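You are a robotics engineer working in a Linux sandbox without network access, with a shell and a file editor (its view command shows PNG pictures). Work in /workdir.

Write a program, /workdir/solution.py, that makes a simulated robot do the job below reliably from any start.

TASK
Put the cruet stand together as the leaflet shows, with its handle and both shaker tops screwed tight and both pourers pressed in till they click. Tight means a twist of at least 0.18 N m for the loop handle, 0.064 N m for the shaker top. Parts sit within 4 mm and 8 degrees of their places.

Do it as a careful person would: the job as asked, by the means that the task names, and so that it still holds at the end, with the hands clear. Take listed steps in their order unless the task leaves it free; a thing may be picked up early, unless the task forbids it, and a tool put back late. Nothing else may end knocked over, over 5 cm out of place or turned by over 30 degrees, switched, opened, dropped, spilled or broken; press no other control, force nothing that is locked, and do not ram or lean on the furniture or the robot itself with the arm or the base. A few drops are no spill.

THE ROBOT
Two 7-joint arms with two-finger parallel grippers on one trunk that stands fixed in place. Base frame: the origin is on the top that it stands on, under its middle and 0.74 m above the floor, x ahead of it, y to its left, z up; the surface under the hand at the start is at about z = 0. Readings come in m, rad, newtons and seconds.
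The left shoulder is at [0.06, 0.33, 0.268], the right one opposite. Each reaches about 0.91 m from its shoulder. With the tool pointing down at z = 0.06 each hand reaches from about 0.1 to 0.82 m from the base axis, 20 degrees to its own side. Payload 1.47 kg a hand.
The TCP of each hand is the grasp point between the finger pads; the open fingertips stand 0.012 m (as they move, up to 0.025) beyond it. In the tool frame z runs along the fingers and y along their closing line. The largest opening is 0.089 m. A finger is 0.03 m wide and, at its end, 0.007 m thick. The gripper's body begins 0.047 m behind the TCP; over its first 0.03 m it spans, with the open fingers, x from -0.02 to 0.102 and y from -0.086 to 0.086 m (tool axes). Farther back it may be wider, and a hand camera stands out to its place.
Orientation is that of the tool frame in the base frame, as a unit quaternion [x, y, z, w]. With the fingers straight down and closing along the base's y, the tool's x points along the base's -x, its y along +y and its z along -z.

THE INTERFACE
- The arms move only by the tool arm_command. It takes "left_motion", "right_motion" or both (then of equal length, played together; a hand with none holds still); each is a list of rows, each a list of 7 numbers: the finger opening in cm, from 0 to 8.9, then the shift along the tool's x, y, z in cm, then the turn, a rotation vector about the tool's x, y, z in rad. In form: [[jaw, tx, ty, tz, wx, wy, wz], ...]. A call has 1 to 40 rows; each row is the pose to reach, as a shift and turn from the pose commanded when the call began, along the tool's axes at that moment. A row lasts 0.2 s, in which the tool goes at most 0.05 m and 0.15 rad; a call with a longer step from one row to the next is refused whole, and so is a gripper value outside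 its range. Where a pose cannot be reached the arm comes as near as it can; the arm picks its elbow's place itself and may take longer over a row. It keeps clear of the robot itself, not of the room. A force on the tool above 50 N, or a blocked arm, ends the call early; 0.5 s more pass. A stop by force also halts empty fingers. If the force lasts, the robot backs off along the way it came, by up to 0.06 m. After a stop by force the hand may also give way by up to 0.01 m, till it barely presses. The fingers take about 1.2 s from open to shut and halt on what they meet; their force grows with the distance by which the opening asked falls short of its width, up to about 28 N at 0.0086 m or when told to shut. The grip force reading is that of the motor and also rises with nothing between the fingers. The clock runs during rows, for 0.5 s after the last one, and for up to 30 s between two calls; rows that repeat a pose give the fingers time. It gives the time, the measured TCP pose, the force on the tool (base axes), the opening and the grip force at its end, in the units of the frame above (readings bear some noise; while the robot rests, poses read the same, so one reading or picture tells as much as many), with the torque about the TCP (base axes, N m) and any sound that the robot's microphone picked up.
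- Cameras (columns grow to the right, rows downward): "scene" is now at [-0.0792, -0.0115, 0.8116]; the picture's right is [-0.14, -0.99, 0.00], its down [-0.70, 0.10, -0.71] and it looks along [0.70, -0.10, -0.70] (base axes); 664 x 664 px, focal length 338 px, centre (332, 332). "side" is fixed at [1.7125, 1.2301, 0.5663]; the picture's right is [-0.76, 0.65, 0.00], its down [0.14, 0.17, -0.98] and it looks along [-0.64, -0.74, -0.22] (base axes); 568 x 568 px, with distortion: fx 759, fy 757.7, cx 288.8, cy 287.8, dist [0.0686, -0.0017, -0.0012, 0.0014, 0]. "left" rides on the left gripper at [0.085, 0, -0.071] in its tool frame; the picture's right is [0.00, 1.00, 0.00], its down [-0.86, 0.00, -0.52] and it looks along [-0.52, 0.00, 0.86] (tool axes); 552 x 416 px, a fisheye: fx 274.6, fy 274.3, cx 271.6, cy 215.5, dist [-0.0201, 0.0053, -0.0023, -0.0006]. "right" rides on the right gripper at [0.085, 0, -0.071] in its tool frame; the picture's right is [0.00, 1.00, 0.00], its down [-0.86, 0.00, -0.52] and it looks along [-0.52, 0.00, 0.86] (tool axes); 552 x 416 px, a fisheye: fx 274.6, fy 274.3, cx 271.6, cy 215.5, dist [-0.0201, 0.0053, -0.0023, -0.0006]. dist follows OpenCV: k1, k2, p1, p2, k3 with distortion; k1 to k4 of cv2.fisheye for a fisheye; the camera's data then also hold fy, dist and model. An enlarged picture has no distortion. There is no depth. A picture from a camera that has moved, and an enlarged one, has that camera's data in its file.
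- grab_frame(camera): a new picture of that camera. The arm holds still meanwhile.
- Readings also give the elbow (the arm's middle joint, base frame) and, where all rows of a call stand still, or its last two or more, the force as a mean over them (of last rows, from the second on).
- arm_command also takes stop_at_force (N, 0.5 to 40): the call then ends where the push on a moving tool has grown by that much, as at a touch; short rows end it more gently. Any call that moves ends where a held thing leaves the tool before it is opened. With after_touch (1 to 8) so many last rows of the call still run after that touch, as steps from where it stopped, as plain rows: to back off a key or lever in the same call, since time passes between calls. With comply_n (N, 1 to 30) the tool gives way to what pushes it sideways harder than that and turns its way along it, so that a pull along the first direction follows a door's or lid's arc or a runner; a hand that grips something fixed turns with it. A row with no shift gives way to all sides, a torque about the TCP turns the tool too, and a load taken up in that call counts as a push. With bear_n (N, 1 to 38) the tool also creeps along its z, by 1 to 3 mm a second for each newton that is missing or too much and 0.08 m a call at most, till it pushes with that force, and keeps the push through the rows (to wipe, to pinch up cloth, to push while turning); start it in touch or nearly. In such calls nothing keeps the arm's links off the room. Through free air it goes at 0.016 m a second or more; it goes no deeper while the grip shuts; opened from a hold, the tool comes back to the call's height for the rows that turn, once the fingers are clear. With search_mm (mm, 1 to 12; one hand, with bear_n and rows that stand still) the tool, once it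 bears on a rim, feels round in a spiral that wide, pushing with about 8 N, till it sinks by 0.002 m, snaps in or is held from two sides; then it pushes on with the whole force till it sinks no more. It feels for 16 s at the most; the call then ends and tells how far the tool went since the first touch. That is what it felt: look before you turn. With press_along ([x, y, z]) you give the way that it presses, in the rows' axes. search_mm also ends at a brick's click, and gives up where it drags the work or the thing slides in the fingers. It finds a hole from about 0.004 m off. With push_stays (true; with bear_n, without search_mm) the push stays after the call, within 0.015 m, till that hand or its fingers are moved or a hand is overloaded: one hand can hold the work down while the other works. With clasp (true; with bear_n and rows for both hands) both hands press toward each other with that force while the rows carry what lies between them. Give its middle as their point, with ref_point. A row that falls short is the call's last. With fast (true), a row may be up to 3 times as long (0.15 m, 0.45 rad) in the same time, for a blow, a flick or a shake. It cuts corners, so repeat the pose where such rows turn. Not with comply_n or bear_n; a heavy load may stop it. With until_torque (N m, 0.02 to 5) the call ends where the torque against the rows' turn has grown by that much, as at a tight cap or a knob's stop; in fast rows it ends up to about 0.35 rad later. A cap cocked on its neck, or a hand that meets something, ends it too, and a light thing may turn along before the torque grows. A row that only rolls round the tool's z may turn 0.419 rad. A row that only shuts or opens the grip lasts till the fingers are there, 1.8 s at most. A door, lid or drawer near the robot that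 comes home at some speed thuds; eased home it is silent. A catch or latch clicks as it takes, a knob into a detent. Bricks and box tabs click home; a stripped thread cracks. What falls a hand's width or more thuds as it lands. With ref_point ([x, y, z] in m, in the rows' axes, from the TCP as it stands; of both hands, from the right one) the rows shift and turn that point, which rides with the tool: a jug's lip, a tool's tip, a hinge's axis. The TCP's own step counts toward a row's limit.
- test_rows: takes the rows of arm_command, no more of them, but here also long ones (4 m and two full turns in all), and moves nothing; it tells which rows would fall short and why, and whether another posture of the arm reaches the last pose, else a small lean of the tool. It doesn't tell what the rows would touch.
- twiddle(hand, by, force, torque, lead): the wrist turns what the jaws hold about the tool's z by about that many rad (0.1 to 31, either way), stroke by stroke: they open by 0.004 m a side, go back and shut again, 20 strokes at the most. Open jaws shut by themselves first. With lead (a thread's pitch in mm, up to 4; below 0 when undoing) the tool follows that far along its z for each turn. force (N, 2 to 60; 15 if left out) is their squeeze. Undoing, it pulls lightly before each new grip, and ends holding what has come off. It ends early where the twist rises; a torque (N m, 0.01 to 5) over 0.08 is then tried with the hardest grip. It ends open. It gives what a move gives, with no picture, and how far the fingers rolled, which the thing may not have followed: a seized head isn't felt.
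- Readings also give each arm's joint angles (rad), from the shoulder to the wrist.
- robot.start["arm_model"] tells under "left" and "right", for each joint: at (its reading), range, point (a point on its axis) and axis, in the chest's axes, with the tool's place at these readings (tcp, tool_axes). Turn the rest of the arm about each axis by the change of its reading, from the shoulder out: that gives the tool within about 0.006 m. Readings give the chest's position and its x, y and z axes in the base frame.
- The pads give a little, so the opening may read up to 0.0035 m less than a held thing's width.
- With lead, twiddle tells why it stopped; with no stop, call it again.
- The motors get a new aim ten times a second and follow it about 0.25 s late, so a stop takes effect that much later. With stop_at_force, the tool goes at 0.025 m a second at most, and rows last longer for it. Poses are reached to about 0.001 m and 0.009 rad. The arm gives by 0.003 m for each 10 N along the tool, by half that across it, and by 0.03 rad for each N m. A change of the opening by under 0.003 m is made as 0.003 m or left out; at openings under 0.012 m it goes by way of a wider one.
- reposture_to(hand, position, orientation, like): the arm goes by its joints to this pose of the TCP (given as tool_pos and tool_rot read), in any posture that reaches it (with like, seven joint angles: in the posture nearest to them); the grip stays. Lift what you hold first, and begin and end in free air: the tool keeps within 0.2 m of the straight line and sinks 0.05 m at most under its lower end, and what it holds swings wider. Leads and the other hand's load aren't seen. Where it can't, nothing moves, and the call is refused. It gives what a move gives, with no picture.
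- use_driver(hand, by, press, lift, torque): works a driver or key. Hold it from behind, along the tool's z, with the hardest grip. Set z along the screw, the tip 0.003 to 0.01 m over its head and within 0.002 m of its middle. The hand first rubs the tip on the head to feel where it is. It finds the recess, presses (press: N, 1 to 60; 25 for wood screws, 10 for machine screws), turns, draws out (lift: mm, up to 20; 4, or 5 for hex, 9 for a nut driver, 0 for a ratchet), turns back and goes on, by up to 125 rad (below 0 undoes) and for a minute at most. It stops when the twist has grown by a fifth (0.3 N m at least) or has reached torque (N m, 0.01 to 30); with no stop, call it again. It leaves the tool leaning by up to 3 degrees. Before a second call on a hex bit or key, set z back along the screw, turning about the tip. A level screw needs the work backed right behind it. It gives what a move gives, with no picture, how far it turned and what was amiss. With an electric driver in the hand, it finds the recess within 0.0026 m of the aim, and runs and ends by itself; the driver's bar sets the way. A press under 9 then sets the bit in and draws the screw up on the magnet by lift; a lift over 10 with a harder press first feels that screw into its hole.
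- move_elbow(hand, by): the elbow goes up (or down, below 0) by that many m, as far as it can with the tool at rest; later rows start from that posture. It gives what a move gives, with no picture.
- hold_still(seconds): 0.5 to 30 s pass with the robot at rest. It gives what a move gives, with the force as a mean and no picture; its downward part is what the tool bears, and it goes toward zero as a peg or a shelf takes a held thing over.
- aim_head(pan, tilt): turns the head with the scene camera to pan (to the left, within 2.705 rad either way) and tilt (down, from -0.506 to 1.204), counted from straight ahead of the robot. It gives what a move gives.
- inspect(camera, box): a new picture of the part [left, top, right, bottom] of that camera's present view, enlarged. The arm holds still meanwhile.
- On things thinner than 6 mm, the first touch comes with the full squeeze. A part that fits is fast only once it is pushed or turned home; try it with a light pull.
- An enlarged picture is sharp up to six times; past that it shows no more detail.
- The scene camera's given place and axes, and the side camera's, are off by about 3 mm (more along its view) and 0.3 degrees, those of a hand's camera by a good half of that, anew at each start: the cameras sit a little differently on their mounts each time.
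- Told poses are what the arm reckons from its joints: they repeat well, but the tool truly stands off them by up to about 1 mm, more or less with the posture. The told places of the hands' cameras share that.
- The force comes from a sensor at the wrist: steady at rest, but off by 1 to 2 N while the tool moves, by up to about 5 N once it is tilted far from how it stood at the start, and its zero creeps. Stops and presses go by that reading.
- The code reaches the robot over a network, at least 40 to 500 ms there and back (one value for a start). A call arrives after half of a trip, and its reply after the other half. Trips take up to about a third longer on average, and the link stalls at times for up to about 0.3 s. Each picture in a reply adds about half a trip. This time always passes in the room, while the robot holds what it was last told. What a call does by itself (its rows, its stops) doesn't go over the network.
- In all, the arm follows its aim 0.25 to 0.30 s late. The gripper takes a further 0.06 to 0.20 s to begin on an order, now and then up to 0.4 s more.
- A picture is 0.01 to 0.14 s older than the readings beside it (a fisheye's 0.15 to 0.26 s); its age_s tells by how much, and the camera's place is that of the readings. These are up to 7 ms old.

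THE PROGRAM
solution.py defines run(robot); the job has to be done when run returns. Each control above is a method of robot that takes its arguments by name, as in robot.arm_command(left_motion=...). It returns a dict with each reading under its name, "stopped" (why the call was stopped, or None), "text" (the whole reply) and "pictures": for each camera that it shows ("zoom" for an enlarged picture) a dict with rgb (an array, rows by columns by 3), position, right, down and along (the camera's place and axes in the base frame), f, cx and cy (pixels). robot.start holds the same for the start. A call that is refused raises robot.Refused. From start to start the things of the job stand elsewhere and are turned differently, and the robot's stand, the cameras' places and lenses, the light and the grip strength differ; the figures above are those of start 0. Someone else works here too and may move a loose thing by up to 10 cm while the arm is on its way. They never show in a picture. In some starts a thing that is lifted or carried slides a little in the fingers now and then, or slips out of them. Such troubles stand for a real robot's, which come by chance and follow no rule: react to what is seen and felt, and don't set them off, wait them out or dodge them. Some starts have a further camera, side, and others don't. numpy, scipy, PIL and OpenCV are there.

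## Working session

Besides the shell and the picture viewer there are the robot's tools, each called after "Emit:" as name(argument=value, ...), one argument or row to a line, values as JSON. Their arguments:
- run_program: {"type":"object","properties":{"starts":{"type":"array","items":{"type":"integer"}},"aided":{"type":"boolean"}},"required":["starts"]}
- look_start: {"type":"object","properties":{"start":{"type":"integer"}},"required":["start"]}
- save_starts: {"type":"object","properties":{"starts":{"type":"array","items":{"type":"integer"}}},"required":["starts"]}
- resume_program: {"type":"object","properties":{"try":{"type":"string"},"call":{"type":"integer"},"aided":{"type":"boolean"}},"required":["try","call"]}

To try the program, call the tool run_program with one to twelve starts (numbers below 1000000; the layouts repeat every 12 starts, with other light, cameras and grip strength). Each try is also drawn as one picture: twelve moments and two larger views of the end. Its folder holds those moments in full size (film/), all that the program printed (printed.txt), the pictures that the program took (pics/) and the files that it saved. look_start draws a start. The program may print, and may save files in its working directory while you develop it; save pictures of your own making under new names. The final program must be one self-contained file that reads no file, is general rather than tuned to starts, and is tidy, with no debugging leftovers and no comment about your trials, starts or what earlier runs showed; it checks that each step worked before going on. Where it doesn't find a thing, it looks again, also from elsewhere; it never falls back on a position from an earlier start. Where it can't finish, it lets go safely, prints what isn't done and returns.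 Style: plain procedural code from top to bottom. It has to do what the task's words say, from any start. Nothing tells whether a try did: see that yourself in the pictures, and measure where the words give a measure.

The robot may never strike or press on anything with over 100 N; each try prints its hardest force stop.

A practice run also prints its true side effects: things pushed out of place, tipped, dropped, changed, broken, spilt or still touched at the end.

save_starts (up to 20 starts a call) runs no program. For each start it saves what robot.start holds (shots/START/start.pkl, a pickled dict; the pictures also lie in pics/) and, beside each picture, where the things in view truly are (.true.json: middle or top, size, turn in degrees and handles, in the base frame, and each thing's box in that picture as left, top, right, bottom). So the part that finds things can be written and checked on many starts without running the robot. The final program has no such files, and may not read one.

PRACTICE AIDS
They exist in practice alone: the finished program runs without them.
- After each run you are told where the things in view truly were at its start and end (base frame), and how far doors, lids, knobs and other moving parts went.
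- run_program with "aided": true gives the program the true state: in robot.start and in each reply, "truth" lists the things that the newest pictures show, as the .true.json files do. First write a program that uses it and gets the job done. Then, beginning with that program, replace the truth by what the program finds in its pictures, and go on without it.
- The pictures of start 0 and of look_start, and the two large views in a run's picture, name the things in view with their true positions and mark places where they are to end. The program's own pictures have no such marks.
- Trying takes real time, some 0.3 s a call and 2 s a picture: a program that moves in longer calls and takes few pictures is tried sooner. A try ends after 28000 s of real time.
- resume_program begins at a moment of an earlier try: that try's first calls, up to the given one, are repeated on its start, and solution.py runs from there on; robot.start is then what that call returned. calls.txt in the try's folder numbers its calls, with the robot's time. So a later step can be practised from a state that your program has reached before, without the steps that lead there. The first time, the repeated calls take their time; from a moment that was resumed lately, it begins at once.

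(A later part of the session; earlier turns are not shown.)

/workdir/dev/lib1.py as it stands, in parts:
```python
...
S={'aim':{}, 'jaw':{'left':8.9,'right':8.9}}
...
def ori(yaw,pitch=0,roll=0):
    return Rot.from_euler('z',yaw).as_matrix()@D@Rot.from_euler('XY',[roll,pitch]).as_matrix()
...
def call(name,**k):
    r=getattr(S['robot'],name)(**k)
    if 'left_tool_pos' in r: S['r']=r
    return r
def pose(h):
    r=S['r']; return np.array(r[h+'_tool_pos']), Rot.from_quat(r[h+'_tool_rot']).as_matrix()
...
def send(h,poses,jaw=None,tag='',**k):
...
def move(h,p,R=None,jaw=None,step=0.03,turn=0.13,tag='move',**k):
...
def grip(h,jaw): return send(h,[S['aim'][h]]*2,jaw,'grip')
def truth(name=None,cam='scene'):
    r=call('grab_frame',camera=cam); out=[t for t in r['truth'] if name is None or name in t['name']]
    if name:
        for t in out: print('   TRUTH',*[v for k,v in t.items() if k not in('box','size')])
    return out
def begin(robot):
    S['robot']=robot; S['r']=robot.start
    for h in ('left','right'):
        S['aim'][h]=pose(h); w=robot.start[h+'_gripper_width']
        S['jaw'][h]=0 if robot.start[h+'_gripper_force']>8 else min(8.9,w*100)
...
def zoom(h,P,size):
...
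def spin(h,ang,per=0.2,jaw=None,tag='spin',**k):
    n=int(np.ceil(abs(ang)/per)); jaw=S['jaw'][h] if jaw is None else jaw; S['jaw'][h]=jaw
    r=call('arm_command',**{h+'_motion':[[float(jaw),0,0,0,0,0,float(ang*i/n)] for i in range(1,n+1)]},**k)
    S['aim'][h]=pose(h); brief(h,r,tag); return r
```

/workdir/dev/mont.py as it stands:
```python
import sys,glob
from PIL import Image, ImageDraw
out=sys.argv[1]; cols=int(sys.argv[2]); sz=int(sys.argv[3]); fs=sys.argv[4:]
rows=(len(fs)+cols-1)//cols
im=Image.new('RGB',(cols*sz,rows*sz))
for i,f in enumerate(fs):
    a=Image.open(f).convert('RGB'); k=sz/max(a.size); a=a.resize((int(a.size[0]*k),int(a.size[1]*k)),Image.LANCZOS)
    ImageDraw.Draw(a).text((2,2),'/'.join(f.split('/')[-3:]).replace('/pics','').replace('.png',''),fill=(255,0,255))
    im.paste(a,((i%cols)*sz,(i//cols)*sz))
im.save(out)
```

Emit:
resume_program(
  try="007_start3",
  call=45,
  aided=true,
)

```text
start 3: the program ran to its end; ended at 236 s after 20 calls; force stops 0; side effects: none; picture: runs/009_start3/film.png
truly, at the start (base frame, m): cruet stand dish middle [0.522, -0.132, 0.044], turned 4.0 degrees; ring carrier middle [0.448, -0.5, 0.038], turned 91.0 degrees; oil cruet middle [0.601, -0.443, 0.059], turned 91.0 degrees; vinegar cruet middle [0.447, 0.105, 0.059], turned 90.0 degrees; salt shaker middle [0.547, 0.105, 0.035], turned 90.0 degrees; pepper shaker middle [0.602, -0.523, 0.035], turned 91.0 degrees; toothpick holder middle [0.637, 0.1, 0.038], turned 90.0 degrees; loop handle middle [0.543, -0.599, 0.052], turned 91.0 degrees; pourer middle [0.543, 0.19, 0.016], turned -87.0 degrees; pourer middle [0.451, 0.175, 0.016], turned 150.0 degrees; shaker top middle [0.599, 0.204, 0.013], turned -80.0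 degrees; shaker top middle [0.484, 0.338, 0.009], turned -84.0 degrees; cruet leaflet middle [0.227, -0.126, 0.133], turned 88.0 degrees; right cruet tray middle [0.547, 0.175, 0.008], turned 90.0 degrees
truly, at the end (base frame, m): cruet stand dish middle [0.497, -0.089, 0.044], turned 12.0 degrees; ring carrier middle [0.495, -0.082, 0.04], turned -168.0 degrees; oil cruet middle [0.601, -0.443, 0.059], turned 91.0 degrees; vinegar cruet middle [0.447, 0.105, 0.059], turned 90.0 degrees; salt shaker middle [0.547, 0.105, 0.035], turned 90.0 degrees; pepper shaker middle [0.602, -0.523, 0.035], turned 91.0 degrees; toothpick holder middle [0.637, 0.1, 0.038], turned 90.0 degrees; loop handle middle [0.497, -0.089, 0.125], turned 6.0 degrees; pourer middle [0.543, 0.19, 0.016], turned -87.0 degrees; pourer middle [0.451, 0.175, 0.016], turned 150.0 degrees; shaker top middle [0.599, 0.204, 0.013], turned -80.0 degrees; shaker top middle [0.484, 0.338, 0.009], turned -84.0 degrees; cruet leaflet middle [0.227, -0.126, 0.133], turned 88.0 degrees; right cruet tray middle [0.547, 0.175, 0.008], turned 90.0 degrees; red staff t-shirt middle [0.513, 0.487, 0.044], its own corners (two of the hem, then the upper outer ends) [[0.521, 0.392, 0.005], [0.494, 0.497, 0.002], [0.642, 0.406, 0.012], [0.453, 0.417, 0.001]], the middle of its top edge [0.545, 0.597, 0.005], 12% lying open
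89.9 tw r p[495.3, -89.7, 151.9] a[-174.6, 0.1, 0.2] F[0.1, -0.3, -0.3] T[0.04, 0.0, -0.01] w0.0148 g0.0  fingers rolled: 6.283 strokes: 3
   TRUTH loop handle [0.497, -0.089, 0.125] 5.0 0 [0.077, 0.173]
   TRUTH cruet stand dish [0.497, -0.089, 0.044] 12.0 0 [0.0, 0.088]
119.6 tw r p[496.1, -88.7, 151.8] a[-174.2, 0.2, 0.1] F[-0.2, -0.3, 0.2] T[0.04, -0.03, 0.0] w0.0148 g0.1  fingers rolled: 6.283 strokes: 4
   TRUTH loop handle [0.497, -0.089, 0.125] 6.0 0 [0.077, 0.173]
   TRUTH cruet stand dish [0.497, -0.089, 0.044] 12.0 0 [0.0, 0.088]
148.9 tw r p[496.0, -88.2, 151.3] a[-174.3, 0.4, 0.4] F[0.3, -0.1, -0.1] T[0.01, 0.04, -0.01] w0.0148 g0.0  fingers rolled: 6.283 strokes: 4
   TRUTH loop handle [0.497, -0.089, 0.125] 6.0 0 [0.077, 0.173]
   TRUTH cruet stand dish [0.497, -0.089, 0.044] 12.0 0 [0.0, 0.088]
177.7 tw r p[496.0, -89.1, 151.5] a[-173.9, 0.3, 0.7] F[-0.2, -0.3, 0.1] T[0.04, -0.03, 0.0] w0.0148 g0.0  fingers rolled: 6.283 strokes: 4
   TRUTH loop handle [0.497, -0.089, 0.125] 6.0 0 [0.077, 0.173]
   TRUTH cruet stand dish [0.497, -0.089, 0.044] 12.0 0 [0.0, 0.088]
206.5 tw r p[496.0, -89.1, 151.7] a[-174.0, 1.0, 0.8] F[-0.1, -0.3, 0.2] T[0.04, -0.01, 0.0] w0.0148 g0.1  fingers rolled: 6.283 strokes: 4
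   TRUTH loop handle [0.497, -0.089, 0.125] 6.0 0 [0.077, 0.173]
   TRUTH cruet stand dish [0.497, -0.089, 0.044] 12.0 0 [0.0, 0.088]
235.0 tw r p[496.2, -89.6, 151.1] a[-174.0, 1.5, 1.4] F[0.0, -0.4, 0.3] T[0.06, 0.0, 0.0] w0.0148 g0.0  fingers rolled: 6.283 strokes: 4
   TRUTH loop handle [0.497, -0.089, 0.125] 6.0 0 [0.077, 0.173]
   TRUTH cruet stand dish [0.497, -0.089, 0.044] 12.0 0 [0.0, 0.088]
, -0.368, 2.279, -0.178, 1.353, -2.023]
left_elbow: [-0.0258, 0.3868, 0.547]
right_tool_pos: [0.4962, -0.0896, 0.1511]
right_tool_rot: [0.999, 0.052, 0.012, -0.013]
right_ft_force: [0.0, -0.4, 0.3]
right_mean force: [-0.04, 0.24, 0.47]
right_ft_torque: [0.06, 0.0, 0.0]
right_gripper_width: 0.0148
right_gripper_force: 0.0
right_joint angles: [0.33, 0.161, 0.175, 2.089, -0.019, 0.86, 0.412]
right_elbow: [0.1499, -0.2901, 0.549]
chest position: [-0.0002, 0.0001, 0.2681]
chest axes: [[1.0, 0.0, 0.0], [0.0, 1.0, 0.0], [0.0, 0.0, 1.0]]
head pan, tilt: [-0.134, 0.942]
fingers rolled: 6.283
strokes: 4
```

```bash
cd /workdir; cat $(ls -d runs/* | tail -1)/printed.txt | cut -c1-400
```

```text
89.9 tw r p[495.3, -89.7, 151.9] a[-174.6, 0.1, 0.2] F[0.1, -0.3, -0.3] T[0.04, 0.0, -0.01] w0.0148 g0.0  fingers rolled: 6.283 strokes: 3
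   TRUTH loop handle [0.497, -0.089, 0.125] 5.0 0 [0.077, 0.173]
   TRUTH cruet stand dish [0.497, -0.089, 0.044] 12.0 0 [0.0, 0.088]
119.6 tw r p[496.1, -88.7, 151.8] a[-174.2, 0.2, 0.1] F[-0.2, -0.3, 0.2] T[0.04, -0.03, 0.0] w0.0148 g0.1  fingers rolled: 6.283 strokes: 4
   TRUTH loop handle [0.497, -0.089, 0.125] 6.0 0 [0.077, 0.173]
   TRUTH cruet stand dish [0.497, -0.089, 0.044] 12.0 0 [0.0, 0.088]
148.9 tw r p[496.0, -88.2, 151.3] a[-174.3, 0.4, 0.4] F[0.3, -0.1, -0.1] T[0.01, 0.04, -0.01] w0.0148 g0.0  fingers rolled: 6.283 strokes: 4
   TRUTH loop handle [0.497, -0.089, 0.125] 6.0 0 [0.077, 0.173]
   TRUTH cruet stand dish [0.497, -0.089, 0.044] 12.0 0 [0.0, 0.088]
177.7 tw r p[496.0, -89.1, 151.5] a[-173.9, 0.3, 0.7] F[-0.2, -0.3, 0.1] T[0.04, -0.03, 0.0] w0.0148 g0.0  fingers rolled: 6.283 strokes: 4
   TRUTH loop handle [0.497, -0.089, 0.125] 6.0 0 [0.077, 0.173]
   TRUTH cruet stand dish [0.497, -0.089, 0.044] 12.0 0 [0.0, 0.088]
206.5 tw r p[496.0, -89.1, 151.7] a[-174.0, 1.0, 0.8] F[-0.1, -0.3, 0.2] T[0.04, -0.01, 0.0] w0.0148 g0.1  fingers rolled: 6.283 strokes: 4
   TRUTH loop handle [0.497, -0.089, 0.125] 6.0 0 [0.077, 0.173]
   TRUTH cruet stand dish [0.497, -0.089, 0.044] 12.0 0 [0.0, 0.088]
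235.0 tw r p[496.2, -89.6, 151.1] a[-174.0, 1.5, 1.4] F[0.0, -0.4, 0.3] T[0.06, 0.0, 0.0] w0.0148 g0.0  fingers rolled: 6.283 strokes: 4
   TRUTH loop handle [0.497, -0.089, 0.125] 6.0 0 [0.077, 0.173]
   TRUTH cruet stand dish [0.497, -0.089, 0.044] 12.0 0 [0.0, 0.088]
, -0.368, 2.279, -0.178, 1.353, -2.023]
left_elbow: [-0.0258, 0.3868, 0.547]
right_tool_pos: [0.4962, -0.0896, 0.1511]
right_tool_rot: [0.999, 0.052, 0.012, -0.013]
right_ft_force: [0.0, -0.4, 0.3]
right_mean force: [-0.04, 0.24, 0.47]
right_ft_torque: [0.06, 0.0, 0.0]
right_gripper_width: 0.0148
right_gripper_force: 0.0
right_joint angles: [0.33, 0.161, 0.175, 2.089, -0.019, 0.86, 0.412]
right_elbow: [0.1499, -0.2901, 0.549]
chest position: [-0.0002, 0.0001, 0.2681]
chest axes: [[1.0, 0.0, 0.0], [0.0, 1.0, 0.0], [0.0, 0.0, 1.0]]
head pan, tilt: [-0.134, 0.942]
fingers rolled: 6.283
strokes: 4
```

```bash
cd /workdir; ls runs/009_start3/pics/*zoom.png; cp $(ls runs/009_start3/pics/*zoom.png | tail -1) /tmp/m.png
```

```text
runs/009_start3/pics/085_zoom.png
```

View /tmp/m.png

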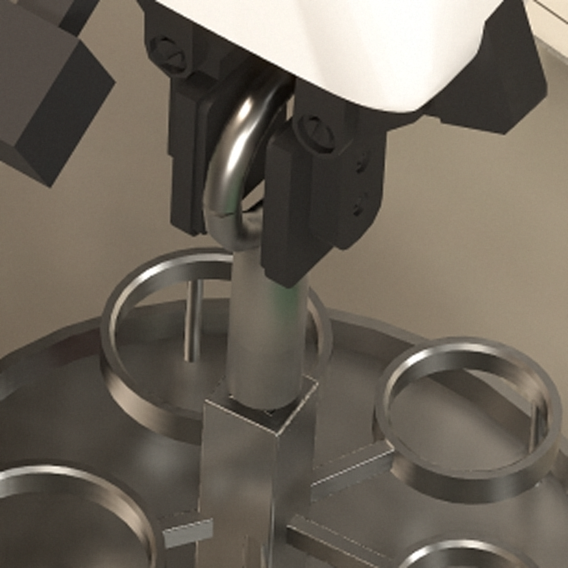

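```bash
cd /workdir; tail -3 runs/009_start3/calls.txt; cat dev/lib1.py > solution.py; cat >> solution.py <<'EOF'
def run(robot):
    begin(robot); h='right'
    p,R=pose(h)
    move(h,[0.497,-0.089,0.156],ori(np.radians(-174)),2)
    grip(h,0)
    move(h,[0.497,-0.089,0.175],step=0.001,stop_at_force=4)
    truth('handle'); truth('dish')
    zoom('side',[0.497,-0.089,0.09],0.04)
EOF
```

```text
63 235.2 s grab_frame
64 235.4 s grab_frame
65 235.6 s inspect
```

Emit:
resume_program(
  try="009_start3",
  call=48,
  aided=true,
)

```text
start 3: the program ran to its end; ended at 95 s after 7 calls; force stops 0; side effects: cruet handle is still touched; picture: runs/010_start3/film.png
truly, at the start (base frame, m): cruet stand dish middle [0.522, -0.132, 0.044], turned 4.0 degrees; ring carrier middle [0.448, -0.5, 0.038], turned 91.0 degrees; oil cruet middle [0.601, -0.443, 0.059], turned 91.0 degrees; vinegar cruet middle [0.447, 0.105, 0.059], turned 90.0 degrees; salt shaker middle [0.547, 0.105, 0.035], turned 90.0 degrees; pepper shaker middle [0.602, -0.523, 0.035], turned 91.0 degrees; toothpick holder middle [0.637, 0.1, 0.038], turned 90.0 degrees; loop handle middle [0.543, -0.599, 0.052], turned 91.0 degrees; pourer middle [0.543, 0.19, 0.016], turned -87.0 degrees; pourer middle [0.451, 0.175, 0.016], turned 150.0 degrees; shaker top middle [0.599, 0.204, 0.013], turned -80.0 degrees; shaker top middle [0.484, 0.338, 0.009], turned -84.0 degrees; cruet leaflet middle [0.227, -0.126, 0.133], turned 88.0 degrees; right cruet tray middle [0.547, 0.175, 0.008], turned 90.0 degrees
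truly, at the end (base frame, m): cruet stand dish middle [0.497, -0.09, 0.044], turned 12.0 degrees; ring carrier middle [0.495, -0.083, 0.04], turned -168.0 degrees; oil cruet middle [0.601, -0.443, 0.059], turned 91.0 degrees; vinegar cruet middle [0.447, 0.105, 0.059], turned 90.0 degrees; salt shaker middle [0.547, 0.105, 0.035], turned 90.0 degrees; pepper shaker middle [0.602, -0.523, 0.035], turned 91.0 degrees; toothpick holder middle [0.637, 0.1, 0.038], turned 90.0 degrees; loop handle middle [0.497, -0.09, 0.125], turned 6.0 degrees; pourer middle [0.543, 0.19, 0.016], turned -87.0 degrees; pourer middle [0.451, 0.175, 0.016], turned 150.0 degrees; shaker top middle [0.599, 0.204, 0.013], turned -80.0 degrees; shaker top middle [0.484, 0.338, 0.009], turned -84.0 degrees; cruet leaflet middle [0.227, -0.126, 0.133], turned 88.0 degrees; right cruet tray middle [0.547, 0.175, 0.008], turned 90.0 degrees; red staff t-shirt middle [0.513, 0.487, 0.044], its own corners (two of the hem, then the upper outer ends) [[0.521, 0.392, 0.005], [0.494, 0.497, 0.002], [0.642, 0.406, 0.012], [0.453, 0.417, 0.001]], the middle of its top edge [0.545, 0.597, 0.005], 12% lying open
91.3 move r p[496.9, -88.5, 155.8] a[-174.2, -0.0, -0.3] F[0.1, -0.4, 0.2] T[0.05, 0.0, -0.01] w0.0196 g0.0 
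92.8 grip r p[496.9, -88.4, 155.7] a[-173.6, -0.0, -0.2] F[0.0, 0.2, 0.0] T[0.07, 0.01, 0.02] w0.008 g28.2 
94.3 move r p[496.7, -88.9, 155.7] a[-173.6, -0.1, -0.2] F[-2.4, -1.2, 0.2] T[0.0, 0.01, 0.0] w0.008 g27.9 stopped in row 4 (right hand): the force on the tool changed by as much as was asked; the commanded pose now l
   TRUTH loop handle [0.497, -0.09, 0.125] 6.0 0 [0.077, 0.173]
   TRUTH cruet stand dish [0.497, -0.09, 0.044] 12.0 0 [0.0, 0.088]
```

```bash
cd /workdir; cat dev/lib1.py > solution.py; cat >> solution.py <<'EOF'
def run(robot):
    begin(robot); h='right'; d=np.array([0.497,-0.0895])
    for k in range(10):
        move(h,[*d,0.156],ori(np.radians(-174)),6.5,tag='open') if k==0 else None
        grip(h,6.5); spin(h,-np.pi,0.4)
        grip(h,0)
        r=spin(h,np.pi,0.15,until_torque=0.1)
        truth('handle')
        if r['stopped']: break
    truth('dish')
    for k in range(12):
        r=spin(h,0.04,0.02,bear_n=20)
        if r[h+'_ft_torque'][2]>0.45: break
    truth('handle'); truth('dish')
EOF
```

```text
(no output)
```

Emit:
resume_program(
  try="009_start3",
  call=48,
  aided=true,
)

```text
start 3: the program ran to its end; ended at 192 s after 52 calls; force stops 0; side effects: cruet handle is still touched; picture: runs/011_start3/film.png
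truly, at the start (base frame, m): cruet stand dish middle [0.522, -0.132, 0.044], turned 4.0 degrees; ring carrier middle [0.448, -0.5, 0.038], turned 91.0 degrees; oil cruet middle [0.601, -0.443, 0.059], turned 91.0 degrees; vinegar cruet middle [0.447, 0.105, 0.059], turned 90.0 degrees; salt shaker middle [0.547, 0.105, 0.035], turned 90.0 degrees; pepper shaker middle [0.602, -0.523, 0.035], turned 91.0 degrees; toothpick holder middle [0.637, 0.1, 0.038], turned 90.0 degrees; loop handle middle [0.543, -0.599, 0.052], turned 91.0 degrees; pourer middle [0.543, 0.19, 0.016], turned -87.0 degrees; pourer middle [0.451, 0.175, 0.016], turned 150.0 degrees; shaker top middle [0.599, 0.204, 0.013], turned -80.0 degrees; shaker top middle [0.484, 0.338, 0.009], turned -84.0 degrees; cruet leaflet middle [0.227, -0.126, 0.133], turned 88.0 degrees; right cruet tray middle [0.547, 0.175, 0.008], turned 90.0 degrees
truly, at the end (base frame, m): cruet stand dish middle [0.498, -0.089, 0.044], turned 5.0 degrees; ring carrier middle [0.498, -0.082, 0.04], turned -175.0 degrees; oil cruet middle [0.601, -0.443, 0.059], turned 91.0 degrees; vinegar cruet middle [0.447, 0.105, 0.059], turned 90.0 degrees; salt shaker middle [0.547, 0.105, 0.035], turned 90.0 degrees; pepper shaker middle [0.602, -0.523, 0.035], turned 91.0 degrees; toothpick holder middle [0.637, 0.1, 0.038], turned 90.0 degrees; loop handle middle [0.498, -0.089, 0.122], turned 145.0 degrees; pourer middle [0.543, 0.19, 0.016], turned -87.0 degrees; pourer middle [0.451, 0.175, 0.016], turned 150.0 degrees; shaker top middle [0.599, 0.204, 0.013], turned -80.0 degrees; shaker top middle [0.484, 0.338, 0.009], turned -84.0 degrees; cruet leaflet middle [0.227, -0.126, 0.133], turned 88.0 degrees; right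 cruet tray middle [0.547, 0.175, 0.008], turned 90.0 degrees; red staff t-shirt middle [0.513, 0.487, 0.044], its own corners (two of the hem, then the upper outer ends) [[0.521, 0.392, 0.005], [0.494, 0.497, 0.002], [0.642, 0.406, 0.012], [0.453, 0.417, 0.001]], the middle of its top edge [0.545, 0.597, 0.005], 12% lying open
[-0.03, -0.03, 0.0] w0.0648 g0.0 
157.0 grip r p[497.5, -89.3, 155.8] a[6.3, 0.2, 0.2] F[-0.2, -0.3, 0.7] T[0.1, -0.01, 0.01] w0.008 g27.7 
162.7 spin r p[497.7, -89.3, 155.3] a[-174.0, 0.0, -0.0] F[0.3, -0.1, 0.4] T[0.05, -0.05, -0.02] w0.008 g28.1 
   TRUTH loop handle [0.498, -0.09, 0.122] 6.0 0 [0.074, 0.17]
165.5 grip r p[497.2, -89.5, 155.6] a[-174.0, -0.2, -0.1] F[0.1, -0.5, 0.3] T[0.07, 0.01, 0.0] w0.0648 g0.0 
167.8 spin r p[497.5, -89.1, 155.5] a[6.2, 0.2, 0.3] F[0.0, -0.4, -0.1] T[0.05, 0.01, 0.0] w0.0648 g0.1 
169.8 grip r p[497.5, -89.3, 155.6] a[6.3, 0.2, 0.1] F[0.0, -0.8, 0.0] T[0.12, 0.02, 0.03] w0.008 g28.0 
174.7 spin r p[497.6, -89.3, 155.2] a[-173.7, 0.0, -0.0] F[0.8, -0.5, 0.1] T[0.05, 0.04, 0.02] w0.008 g27.6 
   TRUTH loop handle [0.498, -0.09, 0.122] -174.0 0 [0.074, 0.17]
176.7 grip r p[497.3, -89.4, 155.8] a[-173.8, -0.1, -0.1] F[0.1, -0.4, 0.0] T[0.06, 0.02, 0.0] w0.0644 g0.1 
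179.0 spin r p[497.3, -89.9, 156.8] a[6.2, 0.0, 0.2] F[0.2, -0.4, 0.2] T[0.06, 0.04, 0.01] w0.0648 g0.1 
181.0 grip r p[497.6, -89.5, 156.4] a[6.1, 0.0, 0.1] F[0.0, -0.7, 0.2] T[0.19, 0.02, 0.01] w0.0077 g28.0 
182.5 spin r p[497.6, -89.5, 156.4] a[-17.8, -0.0, 0.1] F[-0.1, -0.5, 0.1] T[0.1, 0.03, -0.12] w0.0077 g28.0 stopped in row 5 (right hand): the torque grew by the amount asked; the commanded pose is now the measured one
   TRUTH loop handle [0.498, -0.09, 0.122] 162.0 0 [0.074, 0.17]
   TRUTH cruet stand dish [0.498, -0.09, 0.044] 5.0 0 [0.0, 0.088]
184.0 spin r p[497.7, -89.4, 156.3] a[-19.3, 0.0, -0.0] F[-9.4, -6.5, 20.0] T[-0.07, 0.25, 0.1] w0.0077 g27.6 
185.1 spin r p[497.5, -89.2, 156.2] a[-21.7, 0.0, -0.0] F[-10.0, -6.4, 20.3] T[-0.07, 0.2, 0.26] w0.0077 g28.4 
186.2 spin r p[497.5, -89.1, 156.2] a[-23.9, 0.0, -0.0] F[-8.9, -6.2, 19.8] T[0.0, 0.35, 0.3] w0.008 g28.4 
187.2 spin r p[497.6, -88.9, 156.2] a[-26.1, 0.0, -0.0] F[-9.6, -5.8, 19.9] T[-0.07, 0.33, 0.25] w0.008 g27.6 
188.3 spin r p[497.7, -88.9, 156.2] a[-28.0, 0.0, -0.1] F[-8.6, -3.9, 19.1] T[-0.15, 0.33, 0.39] w0.008 g28.0 
189.3 spin r p[497.8, -88.8, 156.2] a[-30.4, 0.0, -0.1] F[-9.2, -4.6, 21.2] T[-0.11, 0.38, 0.31] w0.008 g27.9 
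190.4 spin r p[497.9, -88.8, 156.2] a[-32.5, 0.0, -0.1] F[-6.2, -3.6, 18.4] T[-0.14, 0.4, 0.39] w0.008 g28.1 
191.5 spin r p[497.9, -88.7, 156.2] a[-34.9, 0.0, -0.1] F[-6.7, -4.4, 20.5] T[-0.14, 0.43, 0.46] w0.008 g28.1 
   TRUTH loop handle [0.498, -0.089, 0.122] 145.0 0 [0.074, 0.169]
   TRUTH cruet stand dish [0.498, -0.089, 0.044] 5.0 0 [0.0, 0.088]
```

```bash
cd /workdir; cat $(ls -d runs/* | tail -1)/printed.txt | grep -v grip | cut -c1-260 | head -30
```

```text
91.3 open r p[497.6, -89.7, 156.0] a[-174.0, -0.0, -0.2] F[0.0, -0.3, 0.3] T[0.04, -0.01, 0.0] w0.0644 g0.0 
94.7 spin r p[497.9, -89.4, 156.5] a[6.5, 0.1, 0.3] F[0.4, 0.0, 0.2] T[0.01, 0.05, 0.0] w0.0648 g0.0 
102.0 spin r p[496.2, -89.0, 155.6] a[-174.2, -0.2, 0.1] F[-2.6, 0.2, 0.3] T[0.07, -0.04, 0.03] w0.008 g27.6 
   TRUTH loop handle [0.497, -0.089, 0.125] -174.0 0 [0.077, 0.173]
106.3 spin r p[497.7, -89.4, 155.2] a[6.4, 0.4, 0.3] F[0.1, -0.2, 0.0] T[0.05, 0.01, -0.01] w0.0648 g0.0 
113.2 spin r p[496.0, -88.5, 155.7] a[-174.0, -0.3, 0.0] F[-3.6, -0.2, 0.0] T[0.12, 0.0, 0.03] w0.008 g27.7 
   TRUTH loop handle [0.497, -0.089, 0.125] 6.0 0 [0.077, 0.173]
117.7 spin r p[497.8, -89.2, 156.3] a[6.3, 0.1, 0.5] F[0.0, -0.2, 0.3] T[0.04, -0.01, 0.0] w0.0653 g0.0 
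125.8 spin r p[496.9, -89.5, 155.6] a[-174.0, -0.2, -0.1] F[-2.8, 0.4, 0.9] T[0.05, -0.01, 0.03] w0.008 g27.9 
   TRUTH loop handle [0.498, -0.09, 0.124] -174.0 0 [0.076, 0.172]
130.1 spin r p[497.0, -88.8, 155.8] a[6.5, 0.2, 0.2] F[-0.3, -0.6, -0.2] T[0.08, -0.04, 0.0] w0.0644 g0.1 
137.4 spin r p[497.6, -89.1, 155.7] a[-173.7, -0.1, -0.2] F[0.0, -0.2, 0.0] T[0.01, 0.0, 0.01] w0.008 g27.8 
   TRUTH loop handle [0.498, -0.09, 0.123] 6.0 0 [0.075, 0.171]
141.9 spin r p[497.2, -89.6, 156.1] a[6.4, 0.1, 0.3] F[0.2, -0.2, 0.1] T[0.03, 0.03, 0.0] w0.0653 g0.0 
149.9 spin r p[497.8, -89.2, 155.4] a[-174.2, -0.1, -0.1] F[0.8, -0.2, 0.1] T[0.09, 0.04, -0.03] w0.008 g28.1 
   TRUTH loop handle [0.498, -0.09, 0.123] -174.0 0 [0.075, 0.171]
155.0 spin r p[497.6, -89.2, 155.8] a[6.5, 0.2, 0.3] F[-0.3, 0.1, 0.0] T[-0.03, -0.03, 0.0] w0.0648 g0.0 
162.7 spin r p[497.7, -89.3, 155.3] a[-174.0, 0.0, -0.0] F[0.3, -0.1, 0.4] T[0.05, -0.05, -0.02] w0.008 g28.1 
   TRUTH loop handle [0.498, -0.09, 0.122] 6.0 0 [0.074, 0.17]
167.8 spin r p[497.5, -89.1, 155.5] a[6.2, 0.2, 0.3] F[0.0, -0.4, -0.1] T[0.05, 0.01, 0.0] w0.0648 g0.1 
174.7 spin r p[497.6, -89.3, 155.2] a[-173.7, 0.0, -0.0] F[0.8, -0.5, 0.1] T[0.05, 0.04, 0.02] w0.008 g27.6 
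   TRUTH loop handle [0.498, -0.09, 0.122] -174.0 0 [0.074, 0.17]
179.0 spin r p[497.3, -89.9, 156.8] a[6.2, 0.0, 0.2] F[0.2, -0.4, 0.2] T[0.06, 0.04, 0.01] w0.0648 g0.1 
182.5 spin r p[497.6, -89.5, 156.4] a[-17.8, -0.0, 0.1] F[-0.1, -0.5, 0.1] T[0.1, 0.03, -0.12] w0.0077 g28.0 stopped in row 5 (right hand): the torque grew by the amount asked; the commanded pose is now the measured one
   TRUTH loop handle [0.498, -0.09, 0.122] 162.0 0 [0.074, 0.17]
   TRUTH cruet stand dish [0.498, -0.09, 0.044] 5.0 0 [0.0, 0.088]
184.0 spin r p[497.7, -89.4, 156.3] a[-19.3, 0.0, -0.0] F[-9.4, -6.5, 20.0] T[-0.07, 0.25, 0.1] w0.0077 g27.6 
185.1 spin r p[497.5, -89.2, 156.2] a[-21.7, 0.0, -0.0] F[-10.0, -6.4, 20.3] T[-0.07, 0.2, 0.26] w0.0077 g28.4 
186.2 spin r p[497.5, -89.1, 156.2] a[-23.9, 0.0, -0.0] F[-8.9, -6.2, 19.8] T[0.0, 0.35, 0.3] w0.008 g28.4 
187.2 spin r p[497.6, -88.9, 156.2] a[-26.1, 0.0, -0.0] F[-9.6, -5.8, 19.9] T[-0.07, 0.33, 0.25] w0.008 g27.6 
```

```bash
cd /workdir; tail -1 runs/011_start3/calls.txt; cat >> dev/lib1.py <<'EOF'
def tcp_for(xy,zlow,yaw,pitch,off=0.002):
    depth=0.025*np.cos(pitch)+0.016*abs(np.sin(pitch))
    return np.array([xy[0]+off*np.cos(yaw),xy[1]+off*np.sin(yaw),zlow+depth]),ori(yaw,pitch)
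def up(p,dz): return np.array(p)+[0,0,dz]
def spin_at(h,c,ang,per=0.12,tag='spin',**k):
    p0,R0=S['aim'][h]; n=int(np.ceil(abs(ang)/per)); c=np.array([c[0],c[1],p0[2]]); poses=[]
    for i in range(1,n+1):
        Q=Rot.from_euler('z',-ang*i/n).as_matrix(); poses.append((c+Q@(p0-c),Q@R0))
    r=send(h,poses,None,tag,**k)
    if 'bear_n' in k and not r['stopped']: S['aim'][h]=poses[-1]
    return r
EOF
cat dev/lib1.py > solution.py; cat >> solution.py <<'EOF'
def run(robot):
    begin(robot); h='right'; d=np.array([0.498,-0.089]); cy=np.radians(-175)
    Q=np.array([[np.cos(cy),-np.sin(cy)],[np.sin(cy),np.cos(cy)]])
    grip(h,6.5); move(h,[*d,0.25]); move(h,[0.45,-0.4,0.3],ori(-2))
    h='left'; th=np.radians(30)
    salt=d+Q@[-0.0466,-0.0274]; tooth=d+Q@[0,-0.0522]
    for name,src,dst,w,ly in (('tooth',[0.637,0.1],tooth,4.4,95),('salt',[0.547,0.105],salt,4.6,70)):
        p,R=tcp_for(src,0.004+0.036,np.radians(90),th)
        move(h,up(p,0.12),R,w); move(h,p,step=0.02); grip(h,0); move(h,up(p,0.08),step=0.015)
        zoom(h,[*src,0.12],0.05)
        p,R=tcp_for(dst,0.006+0.036,np.radians(ly),th)
        move(h,up(p,0.08),R); move(h,up(p,0.04),step=0.015)
        zoom(h,[*dst,0.05],0.06)
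        move(h,up(p,-0.004),step=0.003,stop_at_force=4)
        grip(h,w-0.5); move(h,up(p,0.08),step=0.015)
        truth(name)
    zoom(h,[*salt,0.05],0.05)
    src=[0.599,0.204]
    p,R=tcp_for(src,0.004+0.002,np.radians(120),th)
    move(h,up(p,0.12),R,4.6); move(h,up(p,0.01),step=0.02); move(h,up(p,-0.006),step=0.001,stop_at_force=3); print(p)
    move(h,p); grip(h,0); move(h,up(p,0.12),step=0.015)
    zoom(h,[*src,0.13],0.04)
    truth('top')
    p,R=tcp_for(salt,0.069+0.002,np.radians(100),th)
    move(h,up(p,0.04),R); move(h,p,step=0.015)
    zoom(h,[*salt,0.06],0.04)
    move(h,up(p,-0.02),step=0.001,stop_at_force=3)
    truth('top'); truth('salt')
    zoom('side',[*d,0.08],0.1)
EOF
```

```text
100 191.7 s grab_frame
```

Emit:
resume_program(
  try="011_start3",
  call=100,
  aided=true,
)

```text
start 3: the program ran to its end; ended at 260 s after 44 calls; force stops 0; side effects: cruet top0 is still touched; picture: runs/012_start3/film.png
truly, at the start (base frame, m): cruet stand dish middle [0.522, -0.132, 0.044], turned 4.0 degrees; ring carrier middle [0.448, -0.5, 0.038], turned 91.0 degrees; oil cruet middle [0.601, -0.443, 0.059], turned 91.0 degrees; vinegar cruet middle [0.447, 0.105, 0.059], turned 90.0 degrees; salt shaker middle [0.547, 0.105, 0.035], turned 90.0 degrees; pepper shaker middle [0.602, -0.523, 0.035], turned 91.0 degrees; toothpick holder middle [0.637, 0.1, 0.038], turned 90.0 degrees; loop handle middle [0.543, -0.599, 0.052], turned 91.0 degrees; pourer middle [0.543, 0.19, 0.016], turned -87.0 degrees; pourer middle [0.451, 0.175, 0.016], turned 150.0 degrees; shaker top middle [0.599, 0.204, 0.013], turned -80.0 degrees; shaker top middle [0.484, 0.338, 0.009], turned -84.0 degrees; cruet leaflet middle [0.227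, -0.126, 0.133], turned 88.0 degrees; right cruet tray middle [0.547, 0.175, 0.008], turned 90.0 degrees
truly, at the end (base frame, m): cruet stand dish middle [0.498, -0.089, 0.044], turned 5.0 degrees; ring carrier middle [0.498, -0.082, 0.04], turned -175.0 degrees; oil cruet middle [0.601, -0.443, 0.059], turned 91.0 degrees; vinegar cruet middle [0.447, 0.105, 0.059], turned 90.0 degrees; salt shaker middle [0.542, -0.058, 0.037], turned 70.0 degrees; pepper shaker middle [0.602, -0.523, 0.035], turned 91.0 degrees; toothpick holder middle [0.494, -0.038, 0.04], turned 96.0 degrees; loop handle middle [0.498, -0.089, 0.122], turned 145.0 degrees; pourer middle [0.541, 0.189, 0.016], turned -175.0 degrees; pourer middle [0.45, 0.173, 0.016], turned -127.0 degrees; shaker top middle [0.542, -0.058, 0.071], turned -100.0 degrees; shaker top middle [0.484, 0.338, 0.009], turned -84.0 degrees; right cruet tray middle [0.547, 0.175, 0.008], turned 90.0 degrees; cruet leaflet middle [0.227, -0.126, 0.133], turned 88.0 degrees; left cruet tray middle [0.502, -0.519, 0.01], turned 91.0 degrees
56 g0.0 
225.5 grip l p[546.8, 107.7, 69.6] a[89.8, 30.1, 0.1] F[0.1, -0.5, 0.8] T[0.12, 0.03, -0.02] w0.032 g28.3 
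227.6 move l p[547.2, 107.5, 150.0] a[89.8, 30.1, 0.1] F[0.5, -0.5, 0.0] T[0.13, 0.1, -0.04] w0.032 g27.8 
229.8 move l p[542.9, -56.2, 151.1] a[70.0, 29.8, -0.2] F[0.6, -0.7, -0.1] T[0.14, 0.07, -0.06] w0.032 g27.9 
231.3 move l p[542.4, -55.9, 111.5] a[70.0, 29.8, -0.2] F[0.1, -0.2, 0.0] T[0.09, 0.0, -0.02] w0.032 g28.3 
234.4 move l p[542.7, -56.0, 82.7] a[70.1, 29.9, -0.2] F[1.6, -1.0, -0.6] T[0.06, -0.01, -0.04] w0.032 g27.8 stopped in row 12 (left hand): the force on the tool changed by as much as was asked; the commanded pose now l
235.9 grip l p[542.7, -56.0, 82.6] a[70.1, 29.9, -0.2] F[0.3, -0.5, 0.3] T[0.1, 0.04, -0.04] w0.0408 g0.0 
237.7 move l p[542.4, -55.2, 151.8] a[70.1, 29.9, -0.2] F[0.5, -0.5, 0.6] T[0.11, 0.07, -0.05] w0.0408 g0.1 
   TRUTH salt shaker [0.543, -0.059, 0.037] 71.0 0 [0.006, 0.067]
240.7 move l p[598.5, 206.0, 155.7] a[120.0, 30.1, -0.2] F[0.7, -0.3, 0.5] T[0.08, 0.15, -0.04] w0.0461 g0.1 
242.8 move l p[598.6, 206.2, 44.9] a[119.9, 30.1, -0.2] F[0.3, -0.5, 1.0] T[0.13, 0.11, 0.0] w0.0461 g0.1 
247.0 move l p[598.9, 205.7, 31.7] a[119.9, 30.1, -0.2] F[0.2, -0.4, 1.4] T[0.1, 0.05, 0.0] w0.0461 g0.1 stopped in row 16 (left hand): the force on the tool changed by as much as was asked; the commanded pose now l
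[0.598      0.20573205 0.03565064]
248.1 move l p[597.4, 206.0, 35.4] a[119.9, 30.0, -0.2] F[0.3, 0.0, 0.4] T[0.02, 0.09, -0.02] w0.0461 g0.0 
249.7 grip l p[597.6, 205.9, 35.6] a[119.9, 30.1, -0.2] F[0.2, -0.1, 0.8] T[0.05, 0.09, -0.02] w0.0316 g27.7 
252.2 move l p[597.4, 206.0, 156.0] a[119.9, 30.1, -0.2] F[0.6, -0.3, 0.0] T[0.07, 0.12, -0.04] w0.0316 g27.6 
   TRUTH shaker top [0.599, 0.204, 0.133] -80.0 0 [0.124, 0.142]
   TRUTH shaker top [0.484, 0.338, 0.009] -84.0 0 [0.0, 0.018]
255.2 move l p[540.1, -55.8, 140.2] a[100.0, 30.2, 0.3] F[0.7, -0.5, 0.1] T[0.08, 0.12, -0.04] w0.0316 g27.9 
256.6 move l p[540.6, -55.2, 99.4] a[99.9, 30.0, 0.3] F[0.7, -0.9, 0.4] T[0.16, 0.12, -0.03] w0.0316 g28.2 
259.4 move l p[540.7, -55.5, 94.2] a[99.9, 30.0, 0.3] F[0.6, -0.9, 1.5] T[0.11, 0.09, -0.02] w0.0316 g28.0 stopped in row 10 (left hand): the force on the tool changed by as much as was asked; the commanded pose now l
   TRUTH shaker top [0.542, -0.058, 0.071] -100.0 1 [0.062, 0.081]
   TRUTH shaker top [0.484, 0.338, 0.009] -84.0 0 [0.0, 0.018]
   TRUTH salt shaker [0.542, -0.058, 0.037] 70.0 1 [0.006, 0.068]
```

```bash
cd /workdir; R=$(ls -d runs/* | tail -1); cat $R/printed.txt | cut -c1-130 | head -24; tail -1 $R/calls.txt; python3 dev/mont.py /tmp/m.png 4 400 $(ls $R/pics/*zoom.png | tail -8)
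```

```text
194.3 grip r p[497.9, -88.9, 156.1] a[-34.9, 0.0, -0.0] F[0.3, -0.4, -0.1] T[0.06, 0.04, 0.0] w0.0644 g0.0 
195.9 move r p[497.1, -89.8, 238.0] a[-35.9, 0.0, -0.0] F[0.6, -0.2, -0.2] T[0.02, 0.09, 0.0] w0.0644 g0.2 
199.0 move r p[445.0, -399.6, 289.3] a[-115.5, 0.0, -0.0] F[0.3, -0.3, 0.1] T[0.04, 0.05, 0.0] w0.0644 g0.1 
202.5 move l p[636.8, 102.0, 189.7] a[89.6, 30.0, -0.1] F[0.2, -0.4, 0.2] T[0.08, 0.05, -0.02] w0.0435 g0.1 
204.7 move l p[636.8, 102.0, 69.3] a[90.1, 30.1, -0.1] F[0.7, -0.3, 0.5] T[0.09, 0.11, -0.04] w0.0435 g0.0 
206.2 grip l p[636.8, 102.0, 69.5] a[90.0, 30.1, -0.1] F[0.4, -0.2, 0.7] T[0.09, 0.1, -0.04] w0.0281 g27.7 
208.2 move l p[636.7, 102.2, 149.3] a[90.1, 30.1, -0.1] F[0.6, -0.8, -0.2] T[0.13, 0.09, -0.04] w0.0281 g27.7 
210.6 move l p[493.0, -35.0, 152.1] a[95.1, 30.1, 0.1] F[0.0, -0.4, -0.1] T[0.08, 0.02, 0.0] w0.0281 g28.3 
212.1 move l p[492.6, -34.6, 110.7] a[95.0, 30.0, 0.0] F[0.1, -0.5, 0.5] T[0.14, 0.04, -0.01] w0.0281 g27.7 
216.1 move l p[493.5, -35.2, 71.4] a[95.1, 30.1, 0.0] F[0.1, -1.2, 1.5] T[0.06, 0.07, 0.0] w0.0281 g28.1 stopped in row 15 (left h
217.3 grip l p[493.5, -35.2, 71.4] a[95.1, 30.1, 0.0] F[0.4, -0.7, 0.4] T[0.13, 0.07, -0.01] w0.0388 g0.0 
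219.4 move l p[492.9, -35.0, 151.6] a[95.1, 30.1, 0.0] F[0.2, -0.3, 0.7] T[0.11, 0.04, -0.01] w0.0388 g0.1 
   TRUTH toothpick holder [0.494, -0.038, 0.04] 96.0 0 [0.006, 0.074]
221.8 move l p[547.0, 107.6, 189.4] a[89.8, 30.1, 0.1] F[0.5, 0.0, 0.5] T[0.04, 0.08, -0.04] w0.0456 g0.0 
223.8 move l p[546.9, 107.8, 69.7] a[89.9, 30.1, 0.1] F[0.2, -0.4, 0.7] T[0.11, 0.04, -0.02] w0.0456 g0.0 
225.5 grip l p[546.8, 107.7, 69.6] a[89.8, 30.1, 0.1] F[0.1, -0.5, 0.8] T[0.12, 0.03, -0.02] w0.032 g28.3 
227.6 move l p[547.2, 107.5, 150.0] a[89.8, 30.1, 0.1] F[0.5, -0.5, 0.0] T[0.13, 0.1, -0.04] w0.032 g27.8 
229.8 move l p[542.9, -56.2, 151.1] a[70.0, 29.8, -0.2] F[0.6, -0.7, -0.1] T[0.14, 0.07, -0.06] w0.032 g27.9 
231.3 move l p[542.4, -55.9, 111.5] a[70.0, 29.8, -0.2] F[0.1, -0.2, 0.0] T[0.09, 0.0, -0.02] w0.032 g28.3 
234.4 move l p[542.7, -56.0, 82.7] a[70.1, 29.9, -0.2] F[1.6, -1.0, -0.6] T[0.06, -0.01, -0.04] w0.032 g27.8 stopped in row 12 (le
235.9 grip l p[542.7, -56.0, 82.6] a[70.1, 29.9, -0.2] F[0.3, -0.5, 0.3] T[0.1, 0.04, -0.04] w0.0408 g0.0 
237.7 move l p[542.4, -55.2, 151.8] a[70.1, 29.9, -0.2] F[0.5, -0.5, 0.6] T[0.11, 0.07, -0.05] w0.0408 g0.1 
   TRUTH salt shaker [0.543, -0.059, 0.037] 71.0 0 [0.006, 0.067]
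240.7 move l p[598.5, 206.0, 155.7] a[120.0, 30.1, -0.2] F[0.7, -0.3, 0.5] T[0.08, 0.15, -0.04] w0.0461 g0.1 
144 259.9 s inspect
```

View /tmp/m.png

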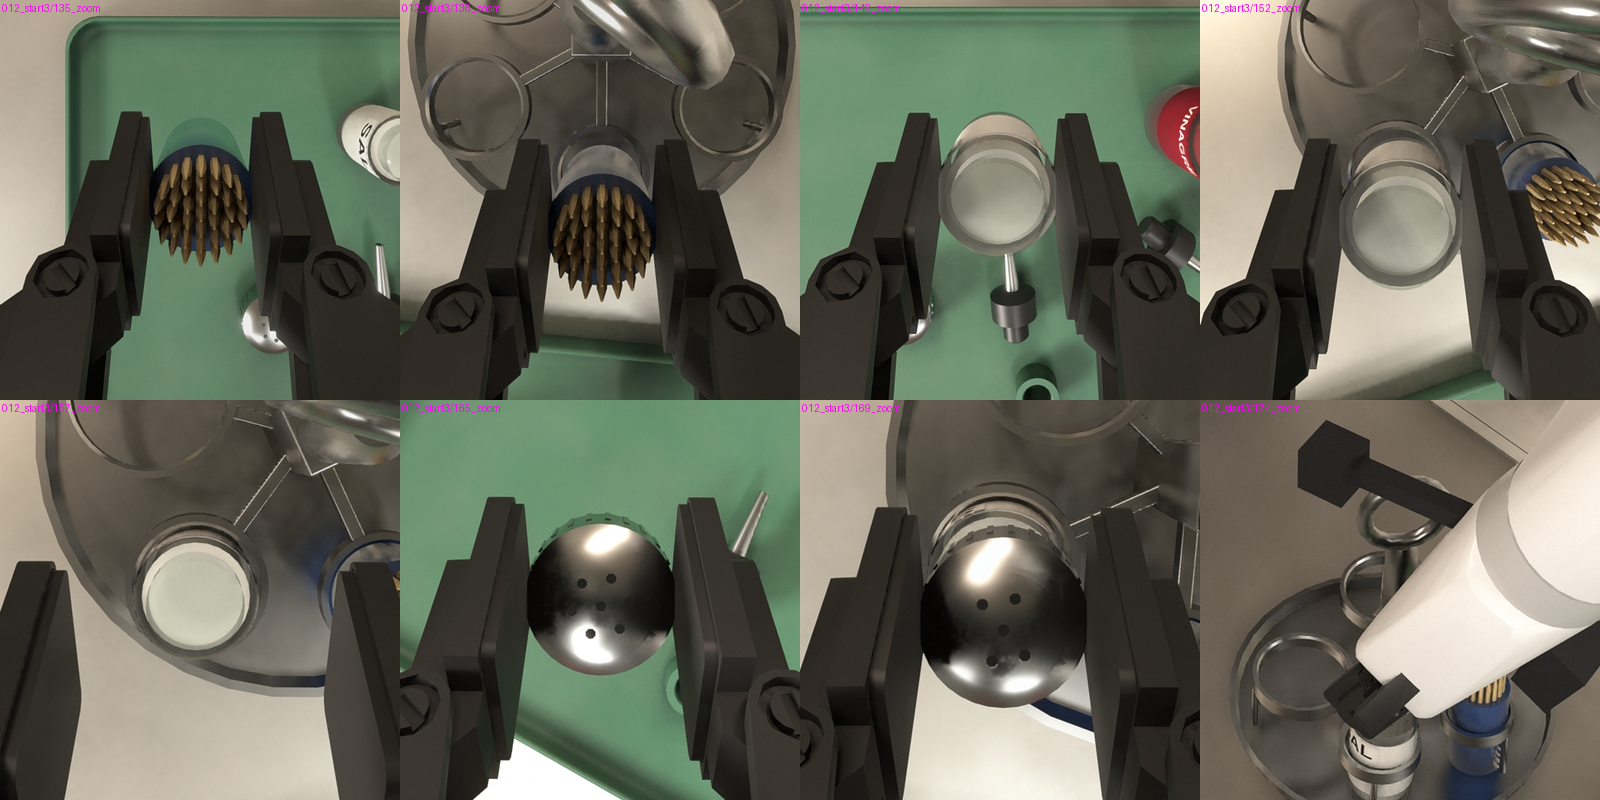

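```bash
cd /workdir; cat dev/lib1.py > solution.py; cat >> solution.py <<'EOF'
def tr():
    r=call('grab_frame',camera='scene'); 
    print('   T',[(t['name'][:9],t['centre'],t['yaw'],t['tilt']) for t in r['truth'] if abs(t['centre'][1]+0.07)<0.03 and t['name'][:4] in('salt','shak','crue') and t['centre'][0]>0.4])
def run(robot):
    begin(robot); h='left'; c=[0.542,-0.058]; th=np.radians(30)
    p0,R0=S['aim'][h]
    for k in range(5):
        spin_at(h,c,np.radians(70)); tr()
        grip(h,4.0); spin_at(h,c,-np.radians(70)); grip(h,0); tr()
    for k in range(2):
        spin_at(h,c,np.radians(35),bear_n=10,press_along=list(map(float,S['aim'][h][1].T@[0,0,-1]))); tr()
EOF
```

```text
(no output)
```

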